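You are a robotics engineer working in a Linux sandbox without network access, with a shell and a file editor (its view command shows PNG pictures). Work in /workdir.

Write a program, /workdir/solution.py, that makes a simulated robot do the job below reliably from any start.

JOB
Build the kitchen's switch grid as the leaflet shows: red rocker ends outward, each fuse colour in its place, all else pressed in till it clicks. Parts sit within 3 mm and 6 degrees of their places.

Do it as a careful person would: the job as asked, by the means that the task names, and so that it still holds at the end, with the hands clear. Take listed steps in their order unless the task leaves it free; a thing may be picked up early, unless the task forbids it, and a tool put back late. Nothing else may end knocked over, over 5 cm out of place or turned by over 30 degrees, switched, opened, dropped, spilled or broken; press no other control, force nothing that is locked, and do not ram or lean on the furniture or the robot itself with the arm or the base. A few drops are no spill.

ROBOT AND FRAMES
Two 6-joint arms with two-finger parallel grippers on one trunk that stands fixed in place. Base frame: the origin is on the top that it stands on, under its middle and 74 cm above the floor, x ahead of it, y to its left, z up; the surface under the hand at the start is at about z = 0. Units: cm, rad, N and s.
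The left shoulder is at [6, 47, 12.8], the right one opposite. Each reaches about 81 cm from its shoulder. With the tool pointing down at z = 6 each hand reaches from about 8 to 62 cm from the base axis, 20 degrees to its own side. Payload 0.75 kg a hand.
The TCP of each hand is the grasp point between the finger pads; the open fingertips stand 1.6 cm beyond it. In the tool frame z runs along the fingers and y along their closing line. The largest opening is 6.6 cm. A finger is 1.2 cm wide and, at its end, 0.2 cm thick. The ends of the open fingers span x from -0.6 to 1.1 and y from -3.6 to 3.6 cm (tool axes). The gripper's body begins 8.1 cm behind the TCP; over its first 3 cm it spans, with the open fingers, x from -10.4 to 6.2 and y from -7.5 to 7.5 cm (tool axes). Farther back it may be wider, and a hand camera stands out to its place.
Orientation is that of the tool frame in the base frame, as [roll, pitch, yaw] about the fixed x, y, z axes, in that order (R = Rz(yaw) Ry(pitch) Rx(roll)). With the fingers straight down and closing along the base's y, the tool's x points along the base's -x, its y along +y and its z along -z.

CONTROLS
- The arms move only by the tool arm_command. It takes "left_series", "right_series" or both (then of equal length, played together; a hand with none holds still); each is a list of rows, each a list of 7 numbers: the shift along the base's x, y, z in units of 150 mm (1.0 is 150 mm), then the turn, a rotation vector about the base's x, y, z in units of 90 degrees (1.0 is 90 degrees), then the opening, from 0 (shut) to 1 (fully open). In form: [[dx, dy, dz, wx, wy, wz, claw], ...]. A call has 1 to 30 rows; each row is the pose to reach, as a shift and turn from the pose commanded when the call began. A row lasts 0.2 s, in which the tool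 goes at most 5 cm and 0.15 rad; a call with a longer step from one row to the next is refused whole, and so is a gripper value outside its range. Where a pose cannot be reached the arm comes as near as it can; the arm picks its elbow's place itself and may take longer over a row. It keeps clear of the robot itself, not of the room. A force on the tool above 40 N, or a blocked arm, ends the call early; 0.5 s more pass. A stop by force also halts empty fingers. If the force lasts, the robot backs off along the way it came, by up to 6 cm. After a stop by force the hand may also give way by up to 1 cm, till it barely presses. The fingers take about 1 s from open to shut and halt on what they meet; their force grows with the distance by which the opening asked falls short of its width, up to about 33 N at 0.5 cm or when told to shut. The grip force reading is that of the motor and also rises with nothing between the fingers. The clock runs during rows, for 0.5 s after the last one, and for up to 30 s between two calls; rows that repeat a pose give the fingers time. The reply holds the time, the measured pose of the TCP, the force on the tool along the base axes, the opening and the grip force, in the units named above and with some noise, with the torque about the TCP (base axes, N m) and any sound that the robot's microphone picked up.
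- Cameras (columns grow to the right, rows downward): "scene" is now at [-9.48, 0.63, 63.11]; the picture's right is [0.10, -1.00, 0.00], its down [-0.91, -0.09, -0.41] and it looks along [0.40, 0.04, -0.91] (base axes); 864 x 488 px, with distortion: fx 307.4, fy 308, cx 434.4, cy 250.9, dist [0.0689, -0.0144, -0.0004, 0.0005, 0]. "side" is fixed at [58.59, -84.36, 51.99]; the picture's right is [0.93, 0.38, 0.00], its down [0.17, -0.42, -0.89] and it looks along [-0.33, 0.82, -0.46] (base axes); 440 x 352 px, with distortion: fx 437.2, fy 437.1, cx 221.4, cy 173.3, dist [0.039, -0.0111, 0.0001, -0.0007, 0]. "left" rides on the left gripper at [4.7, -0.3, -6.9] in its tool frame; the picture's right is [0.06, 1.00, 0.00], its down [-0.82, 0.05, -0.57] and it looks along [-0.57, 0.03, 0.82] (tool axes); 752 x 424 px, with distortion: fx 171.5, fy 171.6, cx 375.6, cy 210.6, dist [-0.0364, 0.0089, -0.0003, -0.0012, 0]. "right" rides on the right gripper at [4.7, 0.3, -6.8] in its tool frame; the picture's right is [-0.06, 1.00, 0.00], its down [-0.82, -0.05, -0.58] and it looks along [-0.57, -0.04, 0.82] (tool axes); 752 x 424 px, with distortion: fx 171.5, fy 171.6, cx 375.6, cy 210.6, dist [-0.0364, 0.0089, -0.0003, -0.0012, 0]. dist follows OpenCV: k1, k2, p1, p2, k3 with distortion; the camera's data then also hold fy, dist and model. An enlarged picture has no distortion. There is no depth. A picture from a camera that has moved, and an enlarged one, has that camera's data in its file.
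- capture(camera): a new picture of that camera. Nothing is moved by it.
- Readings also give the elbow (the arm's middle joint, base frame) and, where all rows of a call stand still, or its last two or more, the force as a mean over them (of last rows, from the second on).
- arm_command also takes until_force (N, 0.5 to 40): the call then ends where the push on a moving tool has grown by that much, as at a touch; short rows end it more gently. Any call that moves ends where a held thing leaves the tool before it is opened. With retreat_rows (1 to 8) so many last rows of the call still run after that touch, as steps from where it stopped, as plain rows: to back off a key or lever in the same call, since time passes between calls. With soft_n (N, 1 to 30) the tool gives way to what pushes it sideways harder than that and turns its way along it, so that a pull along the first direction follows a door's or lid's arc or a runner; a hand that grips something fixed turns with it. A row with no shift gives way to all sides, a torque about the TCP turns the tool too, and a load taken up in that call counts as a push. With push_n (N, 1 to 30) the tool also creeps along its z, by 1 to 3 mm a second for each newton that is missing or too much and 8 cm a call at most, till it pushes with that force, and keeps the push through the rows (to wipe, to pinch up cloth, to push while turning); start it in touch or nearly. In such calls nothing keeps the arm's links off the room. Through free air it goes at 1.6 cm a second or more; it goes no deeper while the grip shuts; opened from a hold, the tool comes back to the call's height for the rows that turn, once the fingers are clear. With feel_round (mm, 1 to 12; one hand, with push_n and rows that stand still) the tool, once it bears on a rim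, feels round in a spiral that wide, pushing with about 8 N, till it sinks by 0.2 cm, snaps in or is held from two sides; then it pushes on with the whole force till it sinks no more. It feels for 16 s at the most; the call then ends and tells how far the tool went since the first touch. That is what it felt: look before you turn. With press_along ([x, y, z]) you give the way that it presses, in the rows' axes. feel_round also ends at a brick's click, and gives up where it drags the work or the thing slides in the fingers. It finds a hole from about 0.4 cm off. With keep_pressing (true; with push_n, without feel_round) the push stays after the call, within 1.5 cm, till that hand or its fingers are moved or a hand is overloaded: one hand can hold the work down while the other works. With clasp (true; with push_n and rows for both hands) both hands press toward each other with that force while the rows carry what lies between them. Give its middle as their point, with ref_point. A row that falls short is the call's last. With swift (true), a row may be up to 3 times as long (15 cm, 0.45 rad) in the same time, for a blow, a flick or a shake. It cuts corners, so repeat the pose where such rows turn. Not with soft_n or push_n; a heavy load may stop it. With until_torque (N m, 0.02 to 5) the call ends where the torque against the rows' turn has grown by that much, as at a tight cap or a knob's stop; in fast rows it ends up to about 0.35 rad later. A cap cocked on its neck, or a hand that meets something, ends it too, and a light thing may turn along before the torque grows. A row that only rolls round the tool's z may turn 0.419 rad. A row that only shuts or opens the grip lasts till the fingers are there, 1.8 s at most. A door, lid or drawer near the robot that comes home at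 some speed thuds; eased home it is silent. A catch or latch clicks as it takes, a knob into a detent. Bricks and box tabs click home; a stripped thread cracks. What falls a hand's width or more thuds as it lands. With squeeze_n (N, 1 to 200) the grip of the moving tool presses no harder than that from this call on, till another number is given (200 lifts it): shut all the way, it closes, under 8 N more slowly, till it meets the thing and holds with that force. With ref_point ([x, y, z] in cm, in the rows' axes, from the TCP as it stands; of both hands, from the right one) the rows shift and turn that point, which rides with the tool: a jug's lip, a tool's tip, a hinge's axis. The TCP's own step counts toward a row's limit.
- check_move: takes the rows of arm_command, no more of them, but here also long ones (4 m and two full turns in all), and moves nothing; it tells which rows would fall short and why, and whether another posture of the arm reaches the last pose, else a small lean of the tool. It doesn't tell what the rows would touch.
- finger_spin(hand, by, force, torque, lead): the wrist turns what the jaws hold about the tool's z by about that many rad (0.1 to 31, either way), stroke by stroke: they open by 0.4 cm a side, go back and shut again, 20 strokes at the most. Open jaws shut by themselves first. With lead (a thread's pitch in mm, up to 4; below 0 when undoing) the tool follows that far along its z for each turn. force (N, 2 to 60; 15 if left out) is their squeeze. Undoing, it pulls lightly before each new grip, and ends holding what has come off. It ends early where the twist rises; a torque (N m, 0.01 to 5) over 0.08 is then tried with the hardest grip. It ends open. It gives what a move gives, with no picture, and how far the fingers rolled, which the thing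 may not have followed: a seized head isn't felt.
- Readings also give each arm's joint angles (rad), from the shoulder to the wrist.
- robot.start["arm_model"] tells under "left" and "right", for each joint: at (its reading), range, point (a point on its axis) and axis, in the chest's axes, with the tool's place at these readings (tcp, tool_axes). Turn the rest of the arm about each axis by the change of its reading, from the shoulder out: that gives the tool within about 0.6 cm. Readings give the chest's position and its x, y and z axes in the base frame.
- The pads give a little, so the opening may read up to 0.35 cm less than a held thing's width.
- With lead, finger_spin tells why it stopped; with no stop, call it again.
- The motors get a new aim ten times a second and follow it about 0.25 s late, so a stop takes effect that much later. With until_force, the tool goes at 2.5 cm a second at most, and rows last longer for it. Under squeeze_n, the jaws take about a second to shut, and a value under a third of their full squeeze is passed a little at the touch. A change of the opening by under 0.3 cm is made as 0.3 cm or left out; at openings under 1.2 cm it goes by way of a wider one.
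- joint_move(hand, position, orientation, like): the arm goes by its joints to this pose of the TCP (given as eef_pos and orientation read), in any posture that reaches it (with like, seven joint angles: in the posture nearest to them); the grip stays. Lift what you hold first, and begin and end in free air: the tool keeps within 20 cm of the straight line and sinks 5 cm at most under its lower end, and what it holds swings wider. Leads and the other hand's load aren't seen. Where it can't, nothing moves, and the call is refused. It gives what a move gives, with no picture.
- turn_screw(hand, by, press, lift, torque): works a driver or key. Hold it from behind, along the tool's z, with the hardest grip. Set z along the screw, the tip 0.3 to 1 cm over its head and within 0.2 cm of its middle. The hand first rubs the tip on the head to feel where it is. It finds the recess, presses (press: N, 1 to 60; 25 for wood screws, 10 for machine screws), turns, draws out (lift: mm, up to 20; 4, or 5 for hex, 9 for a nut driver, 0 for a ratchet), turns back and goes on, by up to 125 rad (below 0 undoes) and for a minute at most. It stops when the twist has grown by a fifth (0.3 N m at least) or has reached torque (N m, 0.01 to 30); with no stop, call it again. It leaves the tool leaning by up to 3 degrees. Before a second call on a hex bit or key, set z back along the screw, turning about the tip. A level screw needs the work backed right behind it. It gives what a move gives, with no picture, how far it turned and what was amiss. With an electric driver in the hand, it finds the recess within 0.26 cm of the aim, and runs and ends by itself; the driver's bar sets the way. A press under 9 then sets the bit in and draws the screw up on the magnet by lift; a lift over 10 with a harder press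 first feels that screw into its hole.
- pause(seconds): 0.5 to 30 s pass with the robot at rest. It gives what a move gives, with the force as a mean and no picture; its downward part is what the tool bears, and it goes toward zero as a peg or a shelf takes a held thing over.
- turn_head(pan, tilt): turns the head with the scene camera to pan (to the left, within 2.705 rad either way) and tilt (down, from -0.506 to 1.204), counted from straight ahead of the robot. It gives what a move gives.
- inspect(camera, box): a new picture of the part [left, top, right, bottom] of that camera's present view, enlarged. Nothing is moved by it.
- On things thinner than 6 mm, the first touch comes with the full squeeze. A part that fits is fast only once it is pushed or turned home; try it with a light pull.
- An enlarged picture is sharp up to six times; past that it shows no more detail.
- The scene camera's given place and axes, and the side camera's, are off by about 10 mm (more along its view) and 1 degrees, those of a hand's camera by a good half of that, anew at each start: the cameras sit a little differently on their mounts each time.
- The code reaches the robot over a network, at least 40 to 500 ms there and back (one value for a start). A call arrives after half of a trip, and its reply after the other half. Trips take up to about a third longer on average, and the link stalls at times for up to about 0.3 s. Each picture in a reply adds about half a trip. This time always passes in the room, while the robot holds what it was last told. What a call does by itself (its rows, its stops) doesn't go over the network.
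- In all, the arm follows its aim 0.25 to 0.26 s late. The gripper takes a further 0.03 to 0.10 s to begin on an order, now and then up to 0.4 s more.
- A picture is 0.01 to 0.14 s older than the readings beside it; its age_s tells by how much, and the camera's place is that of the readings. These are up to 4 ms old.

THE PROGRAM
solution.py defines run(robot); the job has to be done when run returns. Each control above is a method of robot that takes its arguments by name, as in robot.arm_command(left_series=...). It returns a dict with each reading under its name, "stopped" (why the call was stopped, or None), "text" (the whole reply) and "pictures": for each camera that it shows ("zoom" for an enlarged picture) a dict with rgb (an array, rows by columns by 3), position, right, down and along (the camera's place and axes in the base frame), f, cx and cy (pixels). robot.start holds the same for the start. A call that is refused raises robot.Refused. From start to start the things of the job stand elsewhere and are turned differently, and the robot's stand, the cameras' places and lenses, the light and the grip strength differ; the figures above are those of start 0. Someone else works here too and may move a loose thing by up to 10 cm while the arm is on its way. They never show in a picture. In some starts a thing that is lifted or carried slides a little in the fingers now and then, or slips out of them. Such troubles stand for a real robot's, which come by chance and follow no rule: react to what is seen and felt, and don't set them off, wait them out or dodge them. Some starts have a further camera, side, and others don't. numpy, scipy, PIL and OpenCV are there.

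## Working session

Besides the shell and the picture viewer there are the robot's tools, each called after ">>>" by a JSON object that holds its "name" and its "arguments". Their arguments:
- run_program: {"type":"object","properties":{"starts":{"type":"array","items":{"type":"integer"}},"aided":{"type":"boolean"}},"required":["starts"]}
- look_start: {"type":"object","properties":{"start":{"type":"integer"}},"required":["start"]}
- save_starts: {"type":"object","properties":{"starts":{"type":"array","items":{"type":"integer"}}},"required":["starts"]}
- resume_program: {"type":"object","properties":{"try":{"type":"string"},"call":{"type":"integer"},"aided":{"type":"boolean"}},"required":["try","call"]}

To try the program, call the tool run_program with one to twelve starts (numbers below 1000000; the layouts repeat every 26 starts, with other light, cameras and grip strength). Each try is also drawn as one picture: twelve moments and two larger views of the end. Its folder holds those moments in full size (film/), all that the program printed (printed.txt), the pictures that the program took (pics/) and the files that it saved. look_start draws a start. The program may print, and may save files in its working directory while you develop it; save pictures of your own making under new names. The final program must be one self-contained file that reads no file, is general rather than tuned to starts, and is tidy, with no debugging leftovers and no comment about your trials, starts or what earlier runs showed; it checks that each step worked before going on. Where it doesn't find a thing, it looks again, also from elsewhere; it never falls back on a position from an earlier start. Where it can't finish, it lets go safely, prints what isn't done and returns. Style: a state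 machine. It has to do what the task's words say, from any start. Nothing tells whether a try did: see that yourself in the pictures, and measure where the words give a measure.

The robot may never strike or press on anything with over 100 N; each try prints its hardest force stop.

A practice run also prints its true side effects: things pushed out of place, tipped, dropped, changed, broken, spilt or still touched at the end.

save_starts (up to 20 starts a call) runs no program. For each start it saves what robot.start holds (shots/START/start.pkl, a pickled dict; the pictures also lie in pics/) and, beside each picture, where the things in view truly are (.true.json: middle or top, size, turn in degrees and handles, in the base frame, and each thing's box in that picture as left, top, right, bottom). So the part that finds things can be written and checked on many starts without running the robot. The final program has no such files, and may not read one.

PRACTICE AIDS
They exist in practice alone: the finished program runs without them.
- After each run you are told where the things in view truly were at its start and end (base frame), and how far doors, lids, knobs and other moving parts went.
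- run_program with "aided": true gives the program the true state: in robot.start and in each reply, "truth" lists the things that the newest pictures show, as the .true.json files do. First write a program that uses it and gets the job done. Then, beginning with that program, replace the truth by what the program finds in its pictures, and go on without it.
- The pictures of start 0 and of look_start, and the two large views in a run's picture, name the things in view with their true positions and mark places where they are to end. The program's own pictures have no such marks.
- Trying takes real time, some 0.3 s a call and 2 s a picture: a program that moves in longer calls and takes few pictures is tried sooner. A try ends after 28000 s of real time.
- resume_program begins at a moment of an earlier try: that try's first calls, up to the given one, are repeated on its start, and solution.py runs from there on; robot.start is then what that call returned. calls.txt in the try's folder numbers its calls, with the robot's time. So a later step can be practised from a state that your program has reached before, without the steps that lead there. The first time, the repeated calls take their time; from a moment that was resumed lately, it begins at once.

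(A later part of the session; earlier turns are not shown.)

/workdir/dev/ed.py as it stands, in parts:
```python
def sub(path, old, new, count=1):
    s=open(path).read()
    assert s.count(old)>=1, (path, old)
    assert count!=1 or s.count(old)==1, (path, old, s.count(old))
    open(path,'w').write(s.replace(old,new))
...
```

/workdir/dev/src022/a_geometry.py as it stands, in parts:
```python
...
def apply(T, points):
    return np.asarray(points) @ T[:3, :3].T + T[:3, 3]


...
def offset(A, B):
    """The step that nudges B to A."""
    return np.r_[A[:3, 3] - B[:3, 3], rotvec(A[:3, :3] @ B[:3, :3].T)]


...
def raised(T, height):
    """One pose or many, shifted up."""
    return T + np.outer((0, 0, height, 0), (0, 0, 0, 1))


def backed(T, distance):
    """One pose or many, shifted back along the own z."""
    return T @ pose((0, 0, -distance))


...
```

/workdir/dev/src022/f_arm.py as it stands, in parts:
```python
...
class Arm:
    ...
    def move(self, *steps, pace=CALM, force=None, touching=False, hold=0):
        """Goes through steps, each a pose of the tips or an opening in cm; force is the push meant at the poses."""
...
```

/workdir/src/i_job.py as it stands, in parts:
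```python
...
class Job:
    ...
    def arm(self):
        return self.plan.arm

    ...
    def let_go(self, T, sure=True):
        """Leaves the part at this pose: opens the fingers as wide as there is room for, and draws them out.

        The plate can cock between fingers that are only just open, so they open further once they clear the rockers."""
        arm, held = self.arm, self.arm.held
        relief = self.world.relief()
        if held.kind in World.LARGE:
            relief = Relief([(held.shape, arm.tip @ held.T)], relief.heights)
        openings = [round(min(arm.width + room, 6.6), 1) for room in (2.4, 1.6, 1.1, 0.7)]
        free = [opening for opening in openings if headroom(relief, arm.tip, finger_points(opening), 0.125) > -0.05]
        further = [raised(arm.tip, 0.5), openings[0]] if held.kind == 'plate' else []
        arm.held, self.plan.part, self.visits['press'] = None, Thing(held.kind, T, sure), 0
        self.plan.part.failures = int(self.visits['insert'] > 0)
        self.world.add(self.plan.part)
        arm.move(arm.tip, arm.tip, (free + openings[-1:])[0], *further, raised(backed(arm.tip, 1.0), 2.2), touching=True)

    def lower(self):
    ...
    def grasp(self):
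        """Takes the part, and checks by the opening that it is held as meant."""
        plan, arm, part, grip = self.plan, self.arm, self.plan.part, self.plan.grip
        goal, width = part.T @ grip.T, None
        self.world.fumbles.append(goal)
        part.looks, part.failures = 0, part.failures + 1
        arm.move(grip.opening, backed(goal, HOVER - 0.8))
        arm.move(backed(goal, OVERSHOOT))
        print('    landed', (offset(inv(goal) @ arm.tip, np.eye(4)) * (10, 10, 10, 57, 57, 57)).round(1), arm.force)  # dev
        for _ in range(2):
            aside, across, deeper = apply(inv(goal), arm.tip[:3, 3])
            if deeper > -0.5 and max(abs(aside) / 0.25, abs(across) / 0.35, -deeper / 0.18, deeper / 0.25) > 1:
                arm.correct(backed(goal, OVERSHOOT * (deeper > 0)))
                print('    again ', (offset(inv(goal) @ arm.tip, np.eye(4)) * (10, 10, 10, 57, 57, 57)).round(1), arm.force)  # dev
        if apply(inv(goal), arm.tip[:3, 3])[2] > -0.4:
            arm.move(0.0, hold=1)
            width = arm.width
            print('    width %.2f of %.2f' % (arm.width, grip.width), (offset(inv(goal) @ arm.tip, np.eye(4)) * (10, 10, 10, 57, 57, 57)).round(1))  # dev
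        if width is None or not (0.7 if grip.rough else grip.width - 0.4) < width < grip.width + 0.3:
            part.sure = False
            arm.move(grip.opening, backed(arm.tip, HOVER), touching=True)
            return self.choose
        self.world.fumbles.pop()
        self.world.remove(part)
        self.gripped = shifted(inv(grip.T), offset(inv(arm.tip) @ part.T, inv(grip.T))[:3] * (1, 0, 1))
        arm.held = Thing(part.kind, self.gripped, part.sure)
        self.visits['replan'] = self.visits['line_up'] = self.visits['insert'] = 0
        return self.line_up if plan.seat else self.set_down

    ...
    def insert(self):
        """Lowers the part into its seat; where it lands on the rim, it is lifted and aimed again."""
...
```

```bash
cd /workdir && cat src/d_search.py
```

```text
# ---------------------------------------------------------------- finding things in pictures

def square_grid(count, step):
    """Points (x, y) of a grid about the origin, as an array of rows and columns."""
    line = (np.arange(count) - (count - 1) / 2) * step
    return np.stack(np.meshgrid(line, line), -1)


def sight_axes(rays):
    """For each ray a rotation whose z runs along it."""
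    side = unit(np.cross(rays, np.where(np.abs(rays[..., :1]) < 0.9, EX, EY)))
    return np.stack([side, np.cross(rays, side), rays], -1)


class Cover:
    """How a thing's colours agree with the pixels that it would cover in some views, apart from what the others hide."""

    def __init__(self, views, thing, others=(), count=40):
        step, samples = 2 * thing.shape.radius / count, []
        for view in views:
            eye = view.T[:3, 3]
            points = thing.middle + square_grid(count, step).reshape(-1, 2) @ sight_axes(unit(thing.middle - eye))[:, :2].T
            pixels, rays = view.pixels(points), unit(points - eye)
            (length, colour), (beyond, behind) = trace([thing], eye, rays)[:2], view.trace(others, rays)[:2]
            samples.append((view.tones(view.colours(pixels[None])[0]), colour, behind, length < beyond, view.shows(pixels)))
        tones, colour, behind, in_front, shown = map(np.concatenate, zip(*samples))
        own, around = in_front & shown, ~in_front & np.isin(behind, (WOOD, UNKNOWN)) & shown
        self.colour, self.area = colour[own], own.sum() * step ** 2 / len(views)
        self.match = likeness(tones[own], self.colour)
        ground = np.max([likeness(tones, MAT), likeness(tones, WOOD) * np.where(behind == WOOD, 1, 0.4),
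                         0.7 * likeness(tones, behind) * (behind != UNKNOWN)], 0)[own]
        self.gain = float((1.4 * self.match - 0.4 - 0.8 * ground).sum() * step ** 2 / len(views))
        self.spill = float(likeness(tones[around], thing.shape.colours[0]).sum() / (around.sum() + 50))

    def share(self, colour):
        return float(self.match[self.colour == colour].sum() / ((self.colour == colour).sum() + 1))


def find_level_thing(view, placed, height, yaws, middle, span):
    """Level poses within span of the middle where some shapes go best with the view's colours, the best first."""
    eye, step = view.T[:3, 3], 0.5
    top = height + placed[0][0].high[2]
    count = int(2 * placed[0][0].radius / step) + 12
    around = square_grid(count + int(2 * span / step), step)
    pixels = view.pixels(np.dstack([around + middle, np.full(around.shape[:2], top)]))
    tones, shown = view.tones(view.colours(pixels)), view.shows(pixels)
    evidence = {colour: 2 * likeness(tones, colour) - 1 for colour in (SLATE, SILVER)}
    evidence[WOOD] = likeness(tones, WOOD) - likeness(tones, MAT)
    evidence[WHITE] = 2 * np.maximum(likeness(tones, WHITE), likeness(tones, GREY)) - 1
    rays = unit(np.c_[square_grid(count, step).reshape(-1, 2) + middle, np.full(count ** 2, top)] - eye)
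    found = []
    for yaw in yaws:
        colours = trace([(shape, level(*middle, height, yaw) @ T) for shape, T in placed], eye, rays)[1].reshape(count, count)
        scores, area = 0, 0
        for colour in evidence.keys() & set(colours.ravel()):
            inside = (colours == colour).astype(np.float32)
            near = cv2.dilate(inside, np.ones((7, 7)))
            scores = scores + cv2.matchTemplate((evidence[colour] * shown).astype(np.float32), 2 * inside - near, cv2.TM_CCORR)
            area += near.sum()
        _, score, _, corner = cv2.minMaxLoc(scores)
        found.append((score / area, level(*(middle + np.array(corner) * step - span), height, yaw)))
    return [T for _, T in sorted(found, key=lambda entry: -entry[0])]


class Templates:
    """Small pictures of a part from all sides, for a first guess at its pose."""

    SIDE = 22

    def __init__(self, shape, colours):
        self.shape, self.step = shape, (2 * shape.radius + 0.3) / self.SIDE
        count = 3 * self.SIDE
        grid = square_grid(count, self.step / 3).reshape(-1, 2)
        heights = 1 - (np.arange(180) + 0.5) / 90
        angles = np.arange(180) * np.pi * (3 - 5 ** 0.5)
        sights = np.c_[np.sqrt(1 - heights ** 2)[:, None] * np.c_[np.cos(angles), np.sin(angles)], heights]
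        pictures, turns = [], []
        for axes in sight_axes(sights[sights[:, 0] > 0]):
            eye = shape.middle - 35 * axes[:, 2]
            colour = trace([(shape, np.eye(4))], eye, unit(35 * axes[:, 2] + grid @ axes[:, :2].T))[1].reshape(count, count)
            layers = np.dstack([colour == c for c in colours] + [colour != UNKNOWN]).astype(np.float32)
            for angle in np.arange(0, 360, 15):
                spin = cv2.getRotationMatrix2D(((count - 1) / 2, (count - 1) / 2), float(-angle), 1)
                pictures.append(cv2.resize(cv2.warpAffine(layers, spin, (count, count)), (self.SIDE, self.SIDE),
                                           interpolation=cv2.INTER_AREA).ravel())
                turns.append(rot(EZ * np.radians(angle)) @ axes.T)
        self.pictures, self.turns = np.array(pictures), np.array(turns)

    def guesses(self, view, layers, points, ups, most, each):
        """For the best few of the points: the likeliest poses of a part whose middle lies there, first
        in any turn and then in the stances that have one of the ups upward."""
        axes = sight_axes(unit(points - view.T[:3, 3]))
        grid = square_grid(self.SIDE, self.step).reshape(-1, 2)
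        pixels = view.pixels(points[:, None] + grid @ axes[:, :, :2].transpose(0, 2, 1)).astype(np.float32)
        patches = cv2.remap(layers, pixels, None, cv2.INTER_LINEAR).reshape(len(points), -1)
        scores = patches @ self.pictures.T * self.step ** 2
        groups = []
        while len(groups) < most and scores.max() > 0.05 * self.shape.radius ** 2:
            apart = np.linalg.norm(points - points[scores.max(1).argmax()], axis=1)
            near = np.flatnonzero(apart < 0.3 * self.shape.radius)
            best, where = scores[near].max(0), near[scores[near].argmax(0)]
            turns = axes[where] @ self.turns
            found = poses(points[where] - turns @ self.shape.middle, turns)
            standing = [k for up in ups for k in self.unlike(np.where(turns[:, 2] @ up > 0.96, best, -np.inf), 2)
                        if best[k] > best.max() - 0.25 * self.shape.radius ** 2]
            groups.append((found[self.unlike(best, each)], found[standing]))
            scores[apart < 0.8 * self.shape.radius] = -np.inf
        return groups

    def unlike(self, scores, count):
        """The numbers of the best pictures that differ clearly in their turn."""
        scores, numbers = scores.copy(), []
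        while len(numbers) < count and scores.max() > -np.inf:
            numbers.append(scores.argmax())
            for alike in (self.turns[numbers[-1]], self.turns[numbers[-1]] * (-1, -1, 1)):
                scores[(self.turns * alike).sum((1, 2)) > 1 + 2 * np.cos(0.5)] = -np.inf
        return numbers


FAMILIES = {'module': (WHITE, GREY), 'grommet': (BLACK,), **{kind: (colour, METAL) for kind, colour in FUSES.items()}}


def stances(x_lean, y_lean):
    """What is upward in a part's frame as it stands on its foot, its head or one of its sides."""
    sides = [rot(axis * way * np.radians(angle)) @ EZ for axis, angle in ((EY, x_lean), (EX, y_lean)) for way in (-1, 1)]
    return np.array([EZ, -EZ, *sides])


UPS = {'module': stances(86, 88), 'grommet': stances(90, 62), **dict.fromkeys(FUSES, stances(86, 86))}
FREE, ON_TABLE = (1, 1, 1, 0.3, 0.3, 0.3), (0.8, 0.8, 0.02, 0.006, 0.006, 0.3)
KINS = (('grommet',), ('frame',), ('switch', 'holder'), tuple(FUSES), ('plate',))


def kin_of(kind):
    """The kinds that can be taken for this one."""
    return next(kinds for kinds in KINS if kind in kinds)


def family_of(kind):
    return 'module' if kind in ('switch', 'holder') else kind


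@functools.lru_cache(maxsize=None)
def templates(family):
    if family in FUSES and family != 'red fuse':
        return templates('red fuse')
    return Templates(SHAPES['holder' if family == 'module' else family], FAMILIES[family])


class Sighting(Thing):
    """A small part fitted to some views, with a score for how much of them it explains."""

    def __init__(self, views, kind, T, others, reach=0.5, spread=FREE):
        shape, self.eye = SHAPES[kind], views[0].T[:3, 3]
        scale = views[0].f / np.linalg.norm(apply(T, shape.middle) - self.eye)
        first = int(np.clip(reach * scale, 3, 22))
        self.fit = Fit(views, [(shape, T)], T, others, (first, (first + 2) // 2, (first + 8) // 4, 2), spread, 260)
        super().__init__(kind, self.fit.T)
        self.cover, self.spread = Cover(views, self, others), spread
        steadiness = 0.1 * (spread is ON_TABLE) * (1 + (kind in FUSES))
        self.score = self.cover.gain + self.cover.area * (0.8 * self.fit.support + steadiness)
        self.quality = self.score / max(self.cover.area, 0.6 * shape.radius ** 2)
        self.plausible = (self.quality > 0.55 and self.fit.support > 0.2
                          and self.cover.spill < 0.1 + 0.7 * self.fit.support * self.quality)


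def finest(sightings):
    return max(sightings, key=lambda sighting: sighting.score)


def rested(thing, eye, relief):
    """The thing's pose, slid along the line of sight to the nearest place where it touches what is under it."""
    depths, sight = np.arange(-5, 5, 0.025), unit(thing.middle - eye)
    points = apply(thing.T, thing.shape.corners) + depths[:, None, None] * sight
    free = (points[..., 2] >= relief.at(points, -0.4)).all(1)
    return shifted(thing.T, sight * min(depths[free & ~np.r_[free[1:], False]], key=abs, default=depths[0]))


def toppled(kind, T):
    """The turn of a part in the stance nearest to a pose."""
    ups = UPS[family_of(kind)]
    up = T[:3, :3] @ ups[(ups @ T[2, :3]).argmax()]
    return rot(unit(np.cross(up, EZ)) * np.arccos(min(up[2], 1))) @ T[:3, :3]


def standing(views, kind, T, others, relief):
    """The sighting of a part in the stance nearest to a pose, as a list that is empty if it cannot stand there."""
    shape, R, eye = SHAPES[kind], toppled(kind, T), views[0].T[:3, 3]
    T = pose(apply(T, shape.middle) - R @ shape.middle, R)
    for reach in (0.5, 0.25):
        sighting = Sighting(views, kind, rested(Thing(kind, T), eye, relief), others, reach, ON_TABLE)
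        T = sighting.T
        if abs(rested(sighting, eye, relief)[2, 3] - T[2, 3]) < 0.15:
            borne = relief.at(sighting.middle, 0.4) > apply(T, shape.corners)[:, 2].min() - 0.15
            return [sighting] if borne else []
    return []


def best_sighting(views, kinds, free, stood, others, relief):
    """The best fit of a part of one of some kinds, from guesses at its pose: in any turn, and in its stances."""
    kind = kinds[-1]
    best = finest(Sighting(views, kind, T, others) for T in free)
    if kind != 'grommet' and best.quality > 0.25:
        best = finest([best, *(s for T in [best.T, *stood] for s in standing(views, kind, T, others, relief))])
    if kind != 'grommet' and best.quality > 0.5 and best.spread is FREE:
        turns = [*(turn(EZ, angle) for angle in (-1, -0.5, 0.5, 1)), *(turn(axis, a) for axis in (EX, EY) for a in (-0.3, 0.3))]
        about_middle = [pose(best.shape.middle) @ T @ pose(-best.shape.middle) for T in turns]
        best = finest([best, *(Sighting(views, kind, best.T @ T, others) for T in about_middle)])
    if family_of(kind) == 'module' and best.quality > 0.5:
        best = variants(views, kinds, best, others)[0]
    return best


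def variants(views, kinds, sighting, others):
    """The part as each of some kinds, and as a switch either way round, the likeliest first."""
    found = [Sighting(views, kind, sighting.T @ T, others, 0.25, sighting.spread) for kind in kinds
             for T in [np.eye(4), HALF_TURN][:1 + (kind == 'switch')]]
    for variant in found:
        if variant.kind not in FUSES:
            variant.score += 2 * variant.cover.share(RED) + variant.cover.share(HOLE)
    return sorted(found, key=lambda s: -s.score)


def identified(views, kinds, sighting, others, known):
    """The sighting as the kind that the views clearly show, or else as the thing that it was known for."""
    found = variants(views, kinds, sighting, others)
    close = [s for s in found if s.score > found[0].score - max(0.5, 0.06 * found[0].score)]
    best = max(close, key=lambda s: (s.kind == known.kind, s.T[:3, 1] @ known.T[:3, 1]))
    best.sure = len(close) == 1 or (known.sure and best.kind == known.kind)
    print('    variants', [(s.kind, round(float(s.score), 2)) for s in found])  # dev
    return best


def find_parts(view, kinds, points, others, relief, most=6, each=5, thorough=False):
    """Sightings of small parts whose middles lie at about some of the points; if thorough, also in front of the others."""
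    eye = view.T[:3, 3]
    scale = view.f / np.median(np.linalg.norm(points - eye, axis=1))
    pixels = view.pixels(points)
    points, pixels = points[view.shows(pixels)], pixels[view.shows(pixels)].astype(int)
    if not len(points):
        return []
    tones = view.tones(view.image)
    ground = np.maximum(likeness(tones, MAT), likeness(tones, WOOD))
    expected = view.expected(others)
    explained = (expected != MAT) * (likeness(tones, expected) if thorough else np.float32(1))
    free = 1 - cv2.dilate(explained, None)
    sightings = []
    for family in dict.fromkeys(map(family_of, kinds)):
        layers = [1.4 * likeness(tones, colour) for colour in FAMILIES[family]]
        layers = np.dstack([*layers, -0.4 - 0.8 * ground]) * free[..., None]
        width = int(scale * (2.2 if family == 'module' else 1.3))
        filled = layers[..., :-1].max(2) if family == 'module' else layers[..., 0]
        likely = cv2.blur(filled * (1 - ground), (width, width)) - 1.2 * cv2.blur(filled * (1 - ground), (5 * width, 5 * width))
        likely = likely[pixels[:, 1], pixels[:, 0]]
        chosen = np.argsort(-likely)[:min(700, (likely > (0.45 if family == 'module' else 0.3)).sum())]
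        if not len(chosen):
            continue
        layers = cv2.GaussianBlur(layers, (0, 0), 0.35 * scale * templates(family).step)
        members = [kind for kind in kinds if family_of(kind) == family]
        for loose, stood in templates(family).guesses(view, layers, points[chosen], UPS[family], most, each):
            sightings.append(best_sighting([view], members, loose, stood, others, relief))
    return sightings
```

```bash
cd /workdir && cat dev/ed.py && python - <<'E'
import sys; sys.path.insert(0,'dev')
from ed import *
sub(i,'''        further = [raised(arm.tip, 0.5), openings[0]] if held.kind == 'plate' else []
''','''        rise = raised(backed(arm.tip, 1.0), 2.2)
''')
sub(i,'''        arm.move(arm.tip, arm.tip, (free + openings[-1:])[0], *further, raised(backed(arm.tip, 1.0), 2.2), touching=True)
''','''        arm.move(arm.tip, arm.tip, (free + openings[-1:])[0], raised(arm.tip, 0.9) if held.kind == 'plate' else rise, touching=True)
        if held.kind == 'plate':
            arm.move(openings[0], rise, touching=True)
''')
sub(i,'''        if apply(inv(goal), arm.tip[:3, 3])[2] > -0.4:
            arm.move(0.0, hold=1)
''','''        if apply(inv(goal), arm.tip[:3, 3])[2] > -0.4:
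            if arm.force[2] > 10:
                arm.move(raised(arm.tip, 0.05), touching=True)
                print('    eased ', (offset(inv(goal) @ arm.tip, np.eye(4)) * (10, 10, 10, 57, 57, 57)).round(1), arm.force)  # dev
            arm.move(0.0, hold=1)
''')
E
sed -n '/def let_go/,/def lower/p' src/i_job.py; cat dev/full.py; cat dev/mock.sh
```

```text
def sub(path, old, new, count=1):
    s=open(path).read()
    assert s.count(old)>=1, (path, old)
    assert count!=1 or s.count(old)==1, (path, old, s.count(old))
    open(path,'w').write(s.replace(old,new))
def between(path, first, last, new):
    s=open(path).read(); assert s.count(first)==1,(path,first,s.count(first))
    a=s.index(first); e=s.index(last,a) if last else len(s)
    open(path,'w').write(s[:a]+new+s[e:])
a,b,c,d,e,f,g,h,i=(f'/workdir/src/{n}.py' for n in 'a_geometry b_things c_vision d_search e_chain f_arm g_world h_plan i_job'.split())
    def let_go(self, T, sure=True):
        """Leaves the part at this pose: opens the fingers as wide as there is room for, and draws them out.

        The plate can cock between fingers that are only just open, so they open further once they clear the rockers."""
        arm, held = self.arm, self.arm.held
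        relief = self.world.relief()
        if held.kind in World.LARGE:
            relief = Relief([(held.shape, arm.tip @ held.T)], relief.heights)
        openings = [round(min(arm.width + room, 6.6), 1) for room in (2.4, 1.6, 1.1, 0.7)]
        free = [opening for opening in openings if headroom(relief, arm.tip, finger_points(opening), 0.125) > -0.05]
        rise = raised(backed(arm.tip, 1.0), 2.2)
        arm.held, self.plan.part, self.visits['press'] = None, Thing(held.kind, T, sure), 0
        self.plan.part.failures = int(self.visits['insert'] > 0)
        self.world.add(self.plan.part)
        arm.move(arm.tip, arm.tip, (free + openings[-1:])[0], raised(arm.tip, 0.9) if held.kind == 'plate' else rise, touching=True)
        if held.kind == 'plate':
            arm.move(openings[0], rise, touching=True)

    def lower(self):
import sys; sys.path.insert(0,'/workdir/dev')
from lib import *
def run(robot):
    robot=DEV['robot']=Logged(robot); dev_run(robot,tmax=1200)
export OMP_NUM_THREADS=1; cd /workdir/dev
python mock.py $1 $(seq 0 12) > /tmp/a.log 2>&1 & python mock.py $1 $(seq 13 25) > /tmp/b.log 2>&1; wait; cat /tmp/a.log /tmp/b.log
```

```bash
cd /workdir && python - <<'E'
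import sys; sys.path.insert(0,'dev')
from ed import *
sub(i,'''        rise = raised(backed(arm.tip, 1.0), 2.2)
''','''        opening, away = (free + openings[-1:])[0], raised(backed(arm.tip, 1.0), 2.2)
''')
sub(i,'''        arm.move(arm.tip, arm.tip, (free + openings[-1:])[0], raised(arm.tip, 0.9) if held.kind == 'plate' else rise, touching=True)
        if held.kind == 'plate':
            arm.move(openings[0], rise, touching=True)
''','''        arm.move(arm.tip, arm.tip, opening, raised(arm.tip, 0.9) if held.kind == 'plate' else away, touching=True)
        if held.kind == 'plate':
            arm.move(openings[0], away, touching=True)
''')
E
timeout 550 bash dev/mock.sh | cut -c1-120 | tail -28; rm -rf dev/src023; cp -r src dev/src023; cmp solution.py dev/full.py
```

```text
0 t 583 calls 373 cpu 13 picks 29 looks 2 the switch grid is built
1 t 606 calls 388 cpu 15 picks 27 looks 1 the switch grid is built
2 t 555 calls 367 cpu 11 picks 26 looks 0 the switch grid is built
3 t 513 calls 322 cpu 10 picks 22 looks 2 the switch grid is built
4 t 652 calls 413 cpu 14 picks 30 looks 2 the switch grid is built
5 t 536 calls 353 cpu 10 picks 25 looks 0 the switch grid is built
6 t 474 calls 306 cpu 7 picks 21 looks 0 the switch grid is built
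7 t 658 calls 413 cpu 18 picks 30 looks 2 the switch grid is built
8 t 499 calls 330 cpu 9 picks 22 looks 0 the switch grid is built
9 t 581 calls 375 cpu 13 picks 28 looks 0 the switch grid is built
10 t 542 calls 353 cpu 11 picks 24 looks 2 the switch grid is built
11 t 596 calls 386 cpu 14 picks 27 looks 3 the switch grid is built
12 t 565 calls 362 cpu 11 picks 25 looks 1 the switch grid is built
13 t 593 calls 392 cpu 13 picks 28 looks 0 the switch grid is built
14 t 504 calls 324 cpu 11 picks 22 looks 1 the switch grid is built
15 t 564 calls 364 cpu 12 picks 25 looks 0 the switch grid is built
   146 approach HIT 0.2 at [18.3 43.6  3.9][32. 13. 11.][18. 44.  4.]
16 t 697 calls 433 cpu 23 picks 33 looks 2 the switch grid is built
17 t 517 calls 334 cpu 9 picks 22 looks 0 the switch grid is built
18 t 614 calls 391 cpu 13 picks 29 looks 0 the switch grid is built
19 t 544 calls 356 cpu 10 picks 25 looks 1 the switch grid is built
20 t 647 calls 412 cpu 15 picks 30 looks 2 the switch grid is built
21 t 728 calls 453 cpu 24 picks 37 looks 1 the switch grid is built
22 t 593 calls 379 cpu 12 picks 27 looks 1 the switch grid is built
23 t 617 calls 393 cpu 16 picks 28 looks 1 the switch grid is built
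24 t 615 calls 392 cpu 16 picks 29 looks 0 the switch grid is built
25 t 633 calls 402 cpu 17 picks 30 looks 2 the switch grid is built
```

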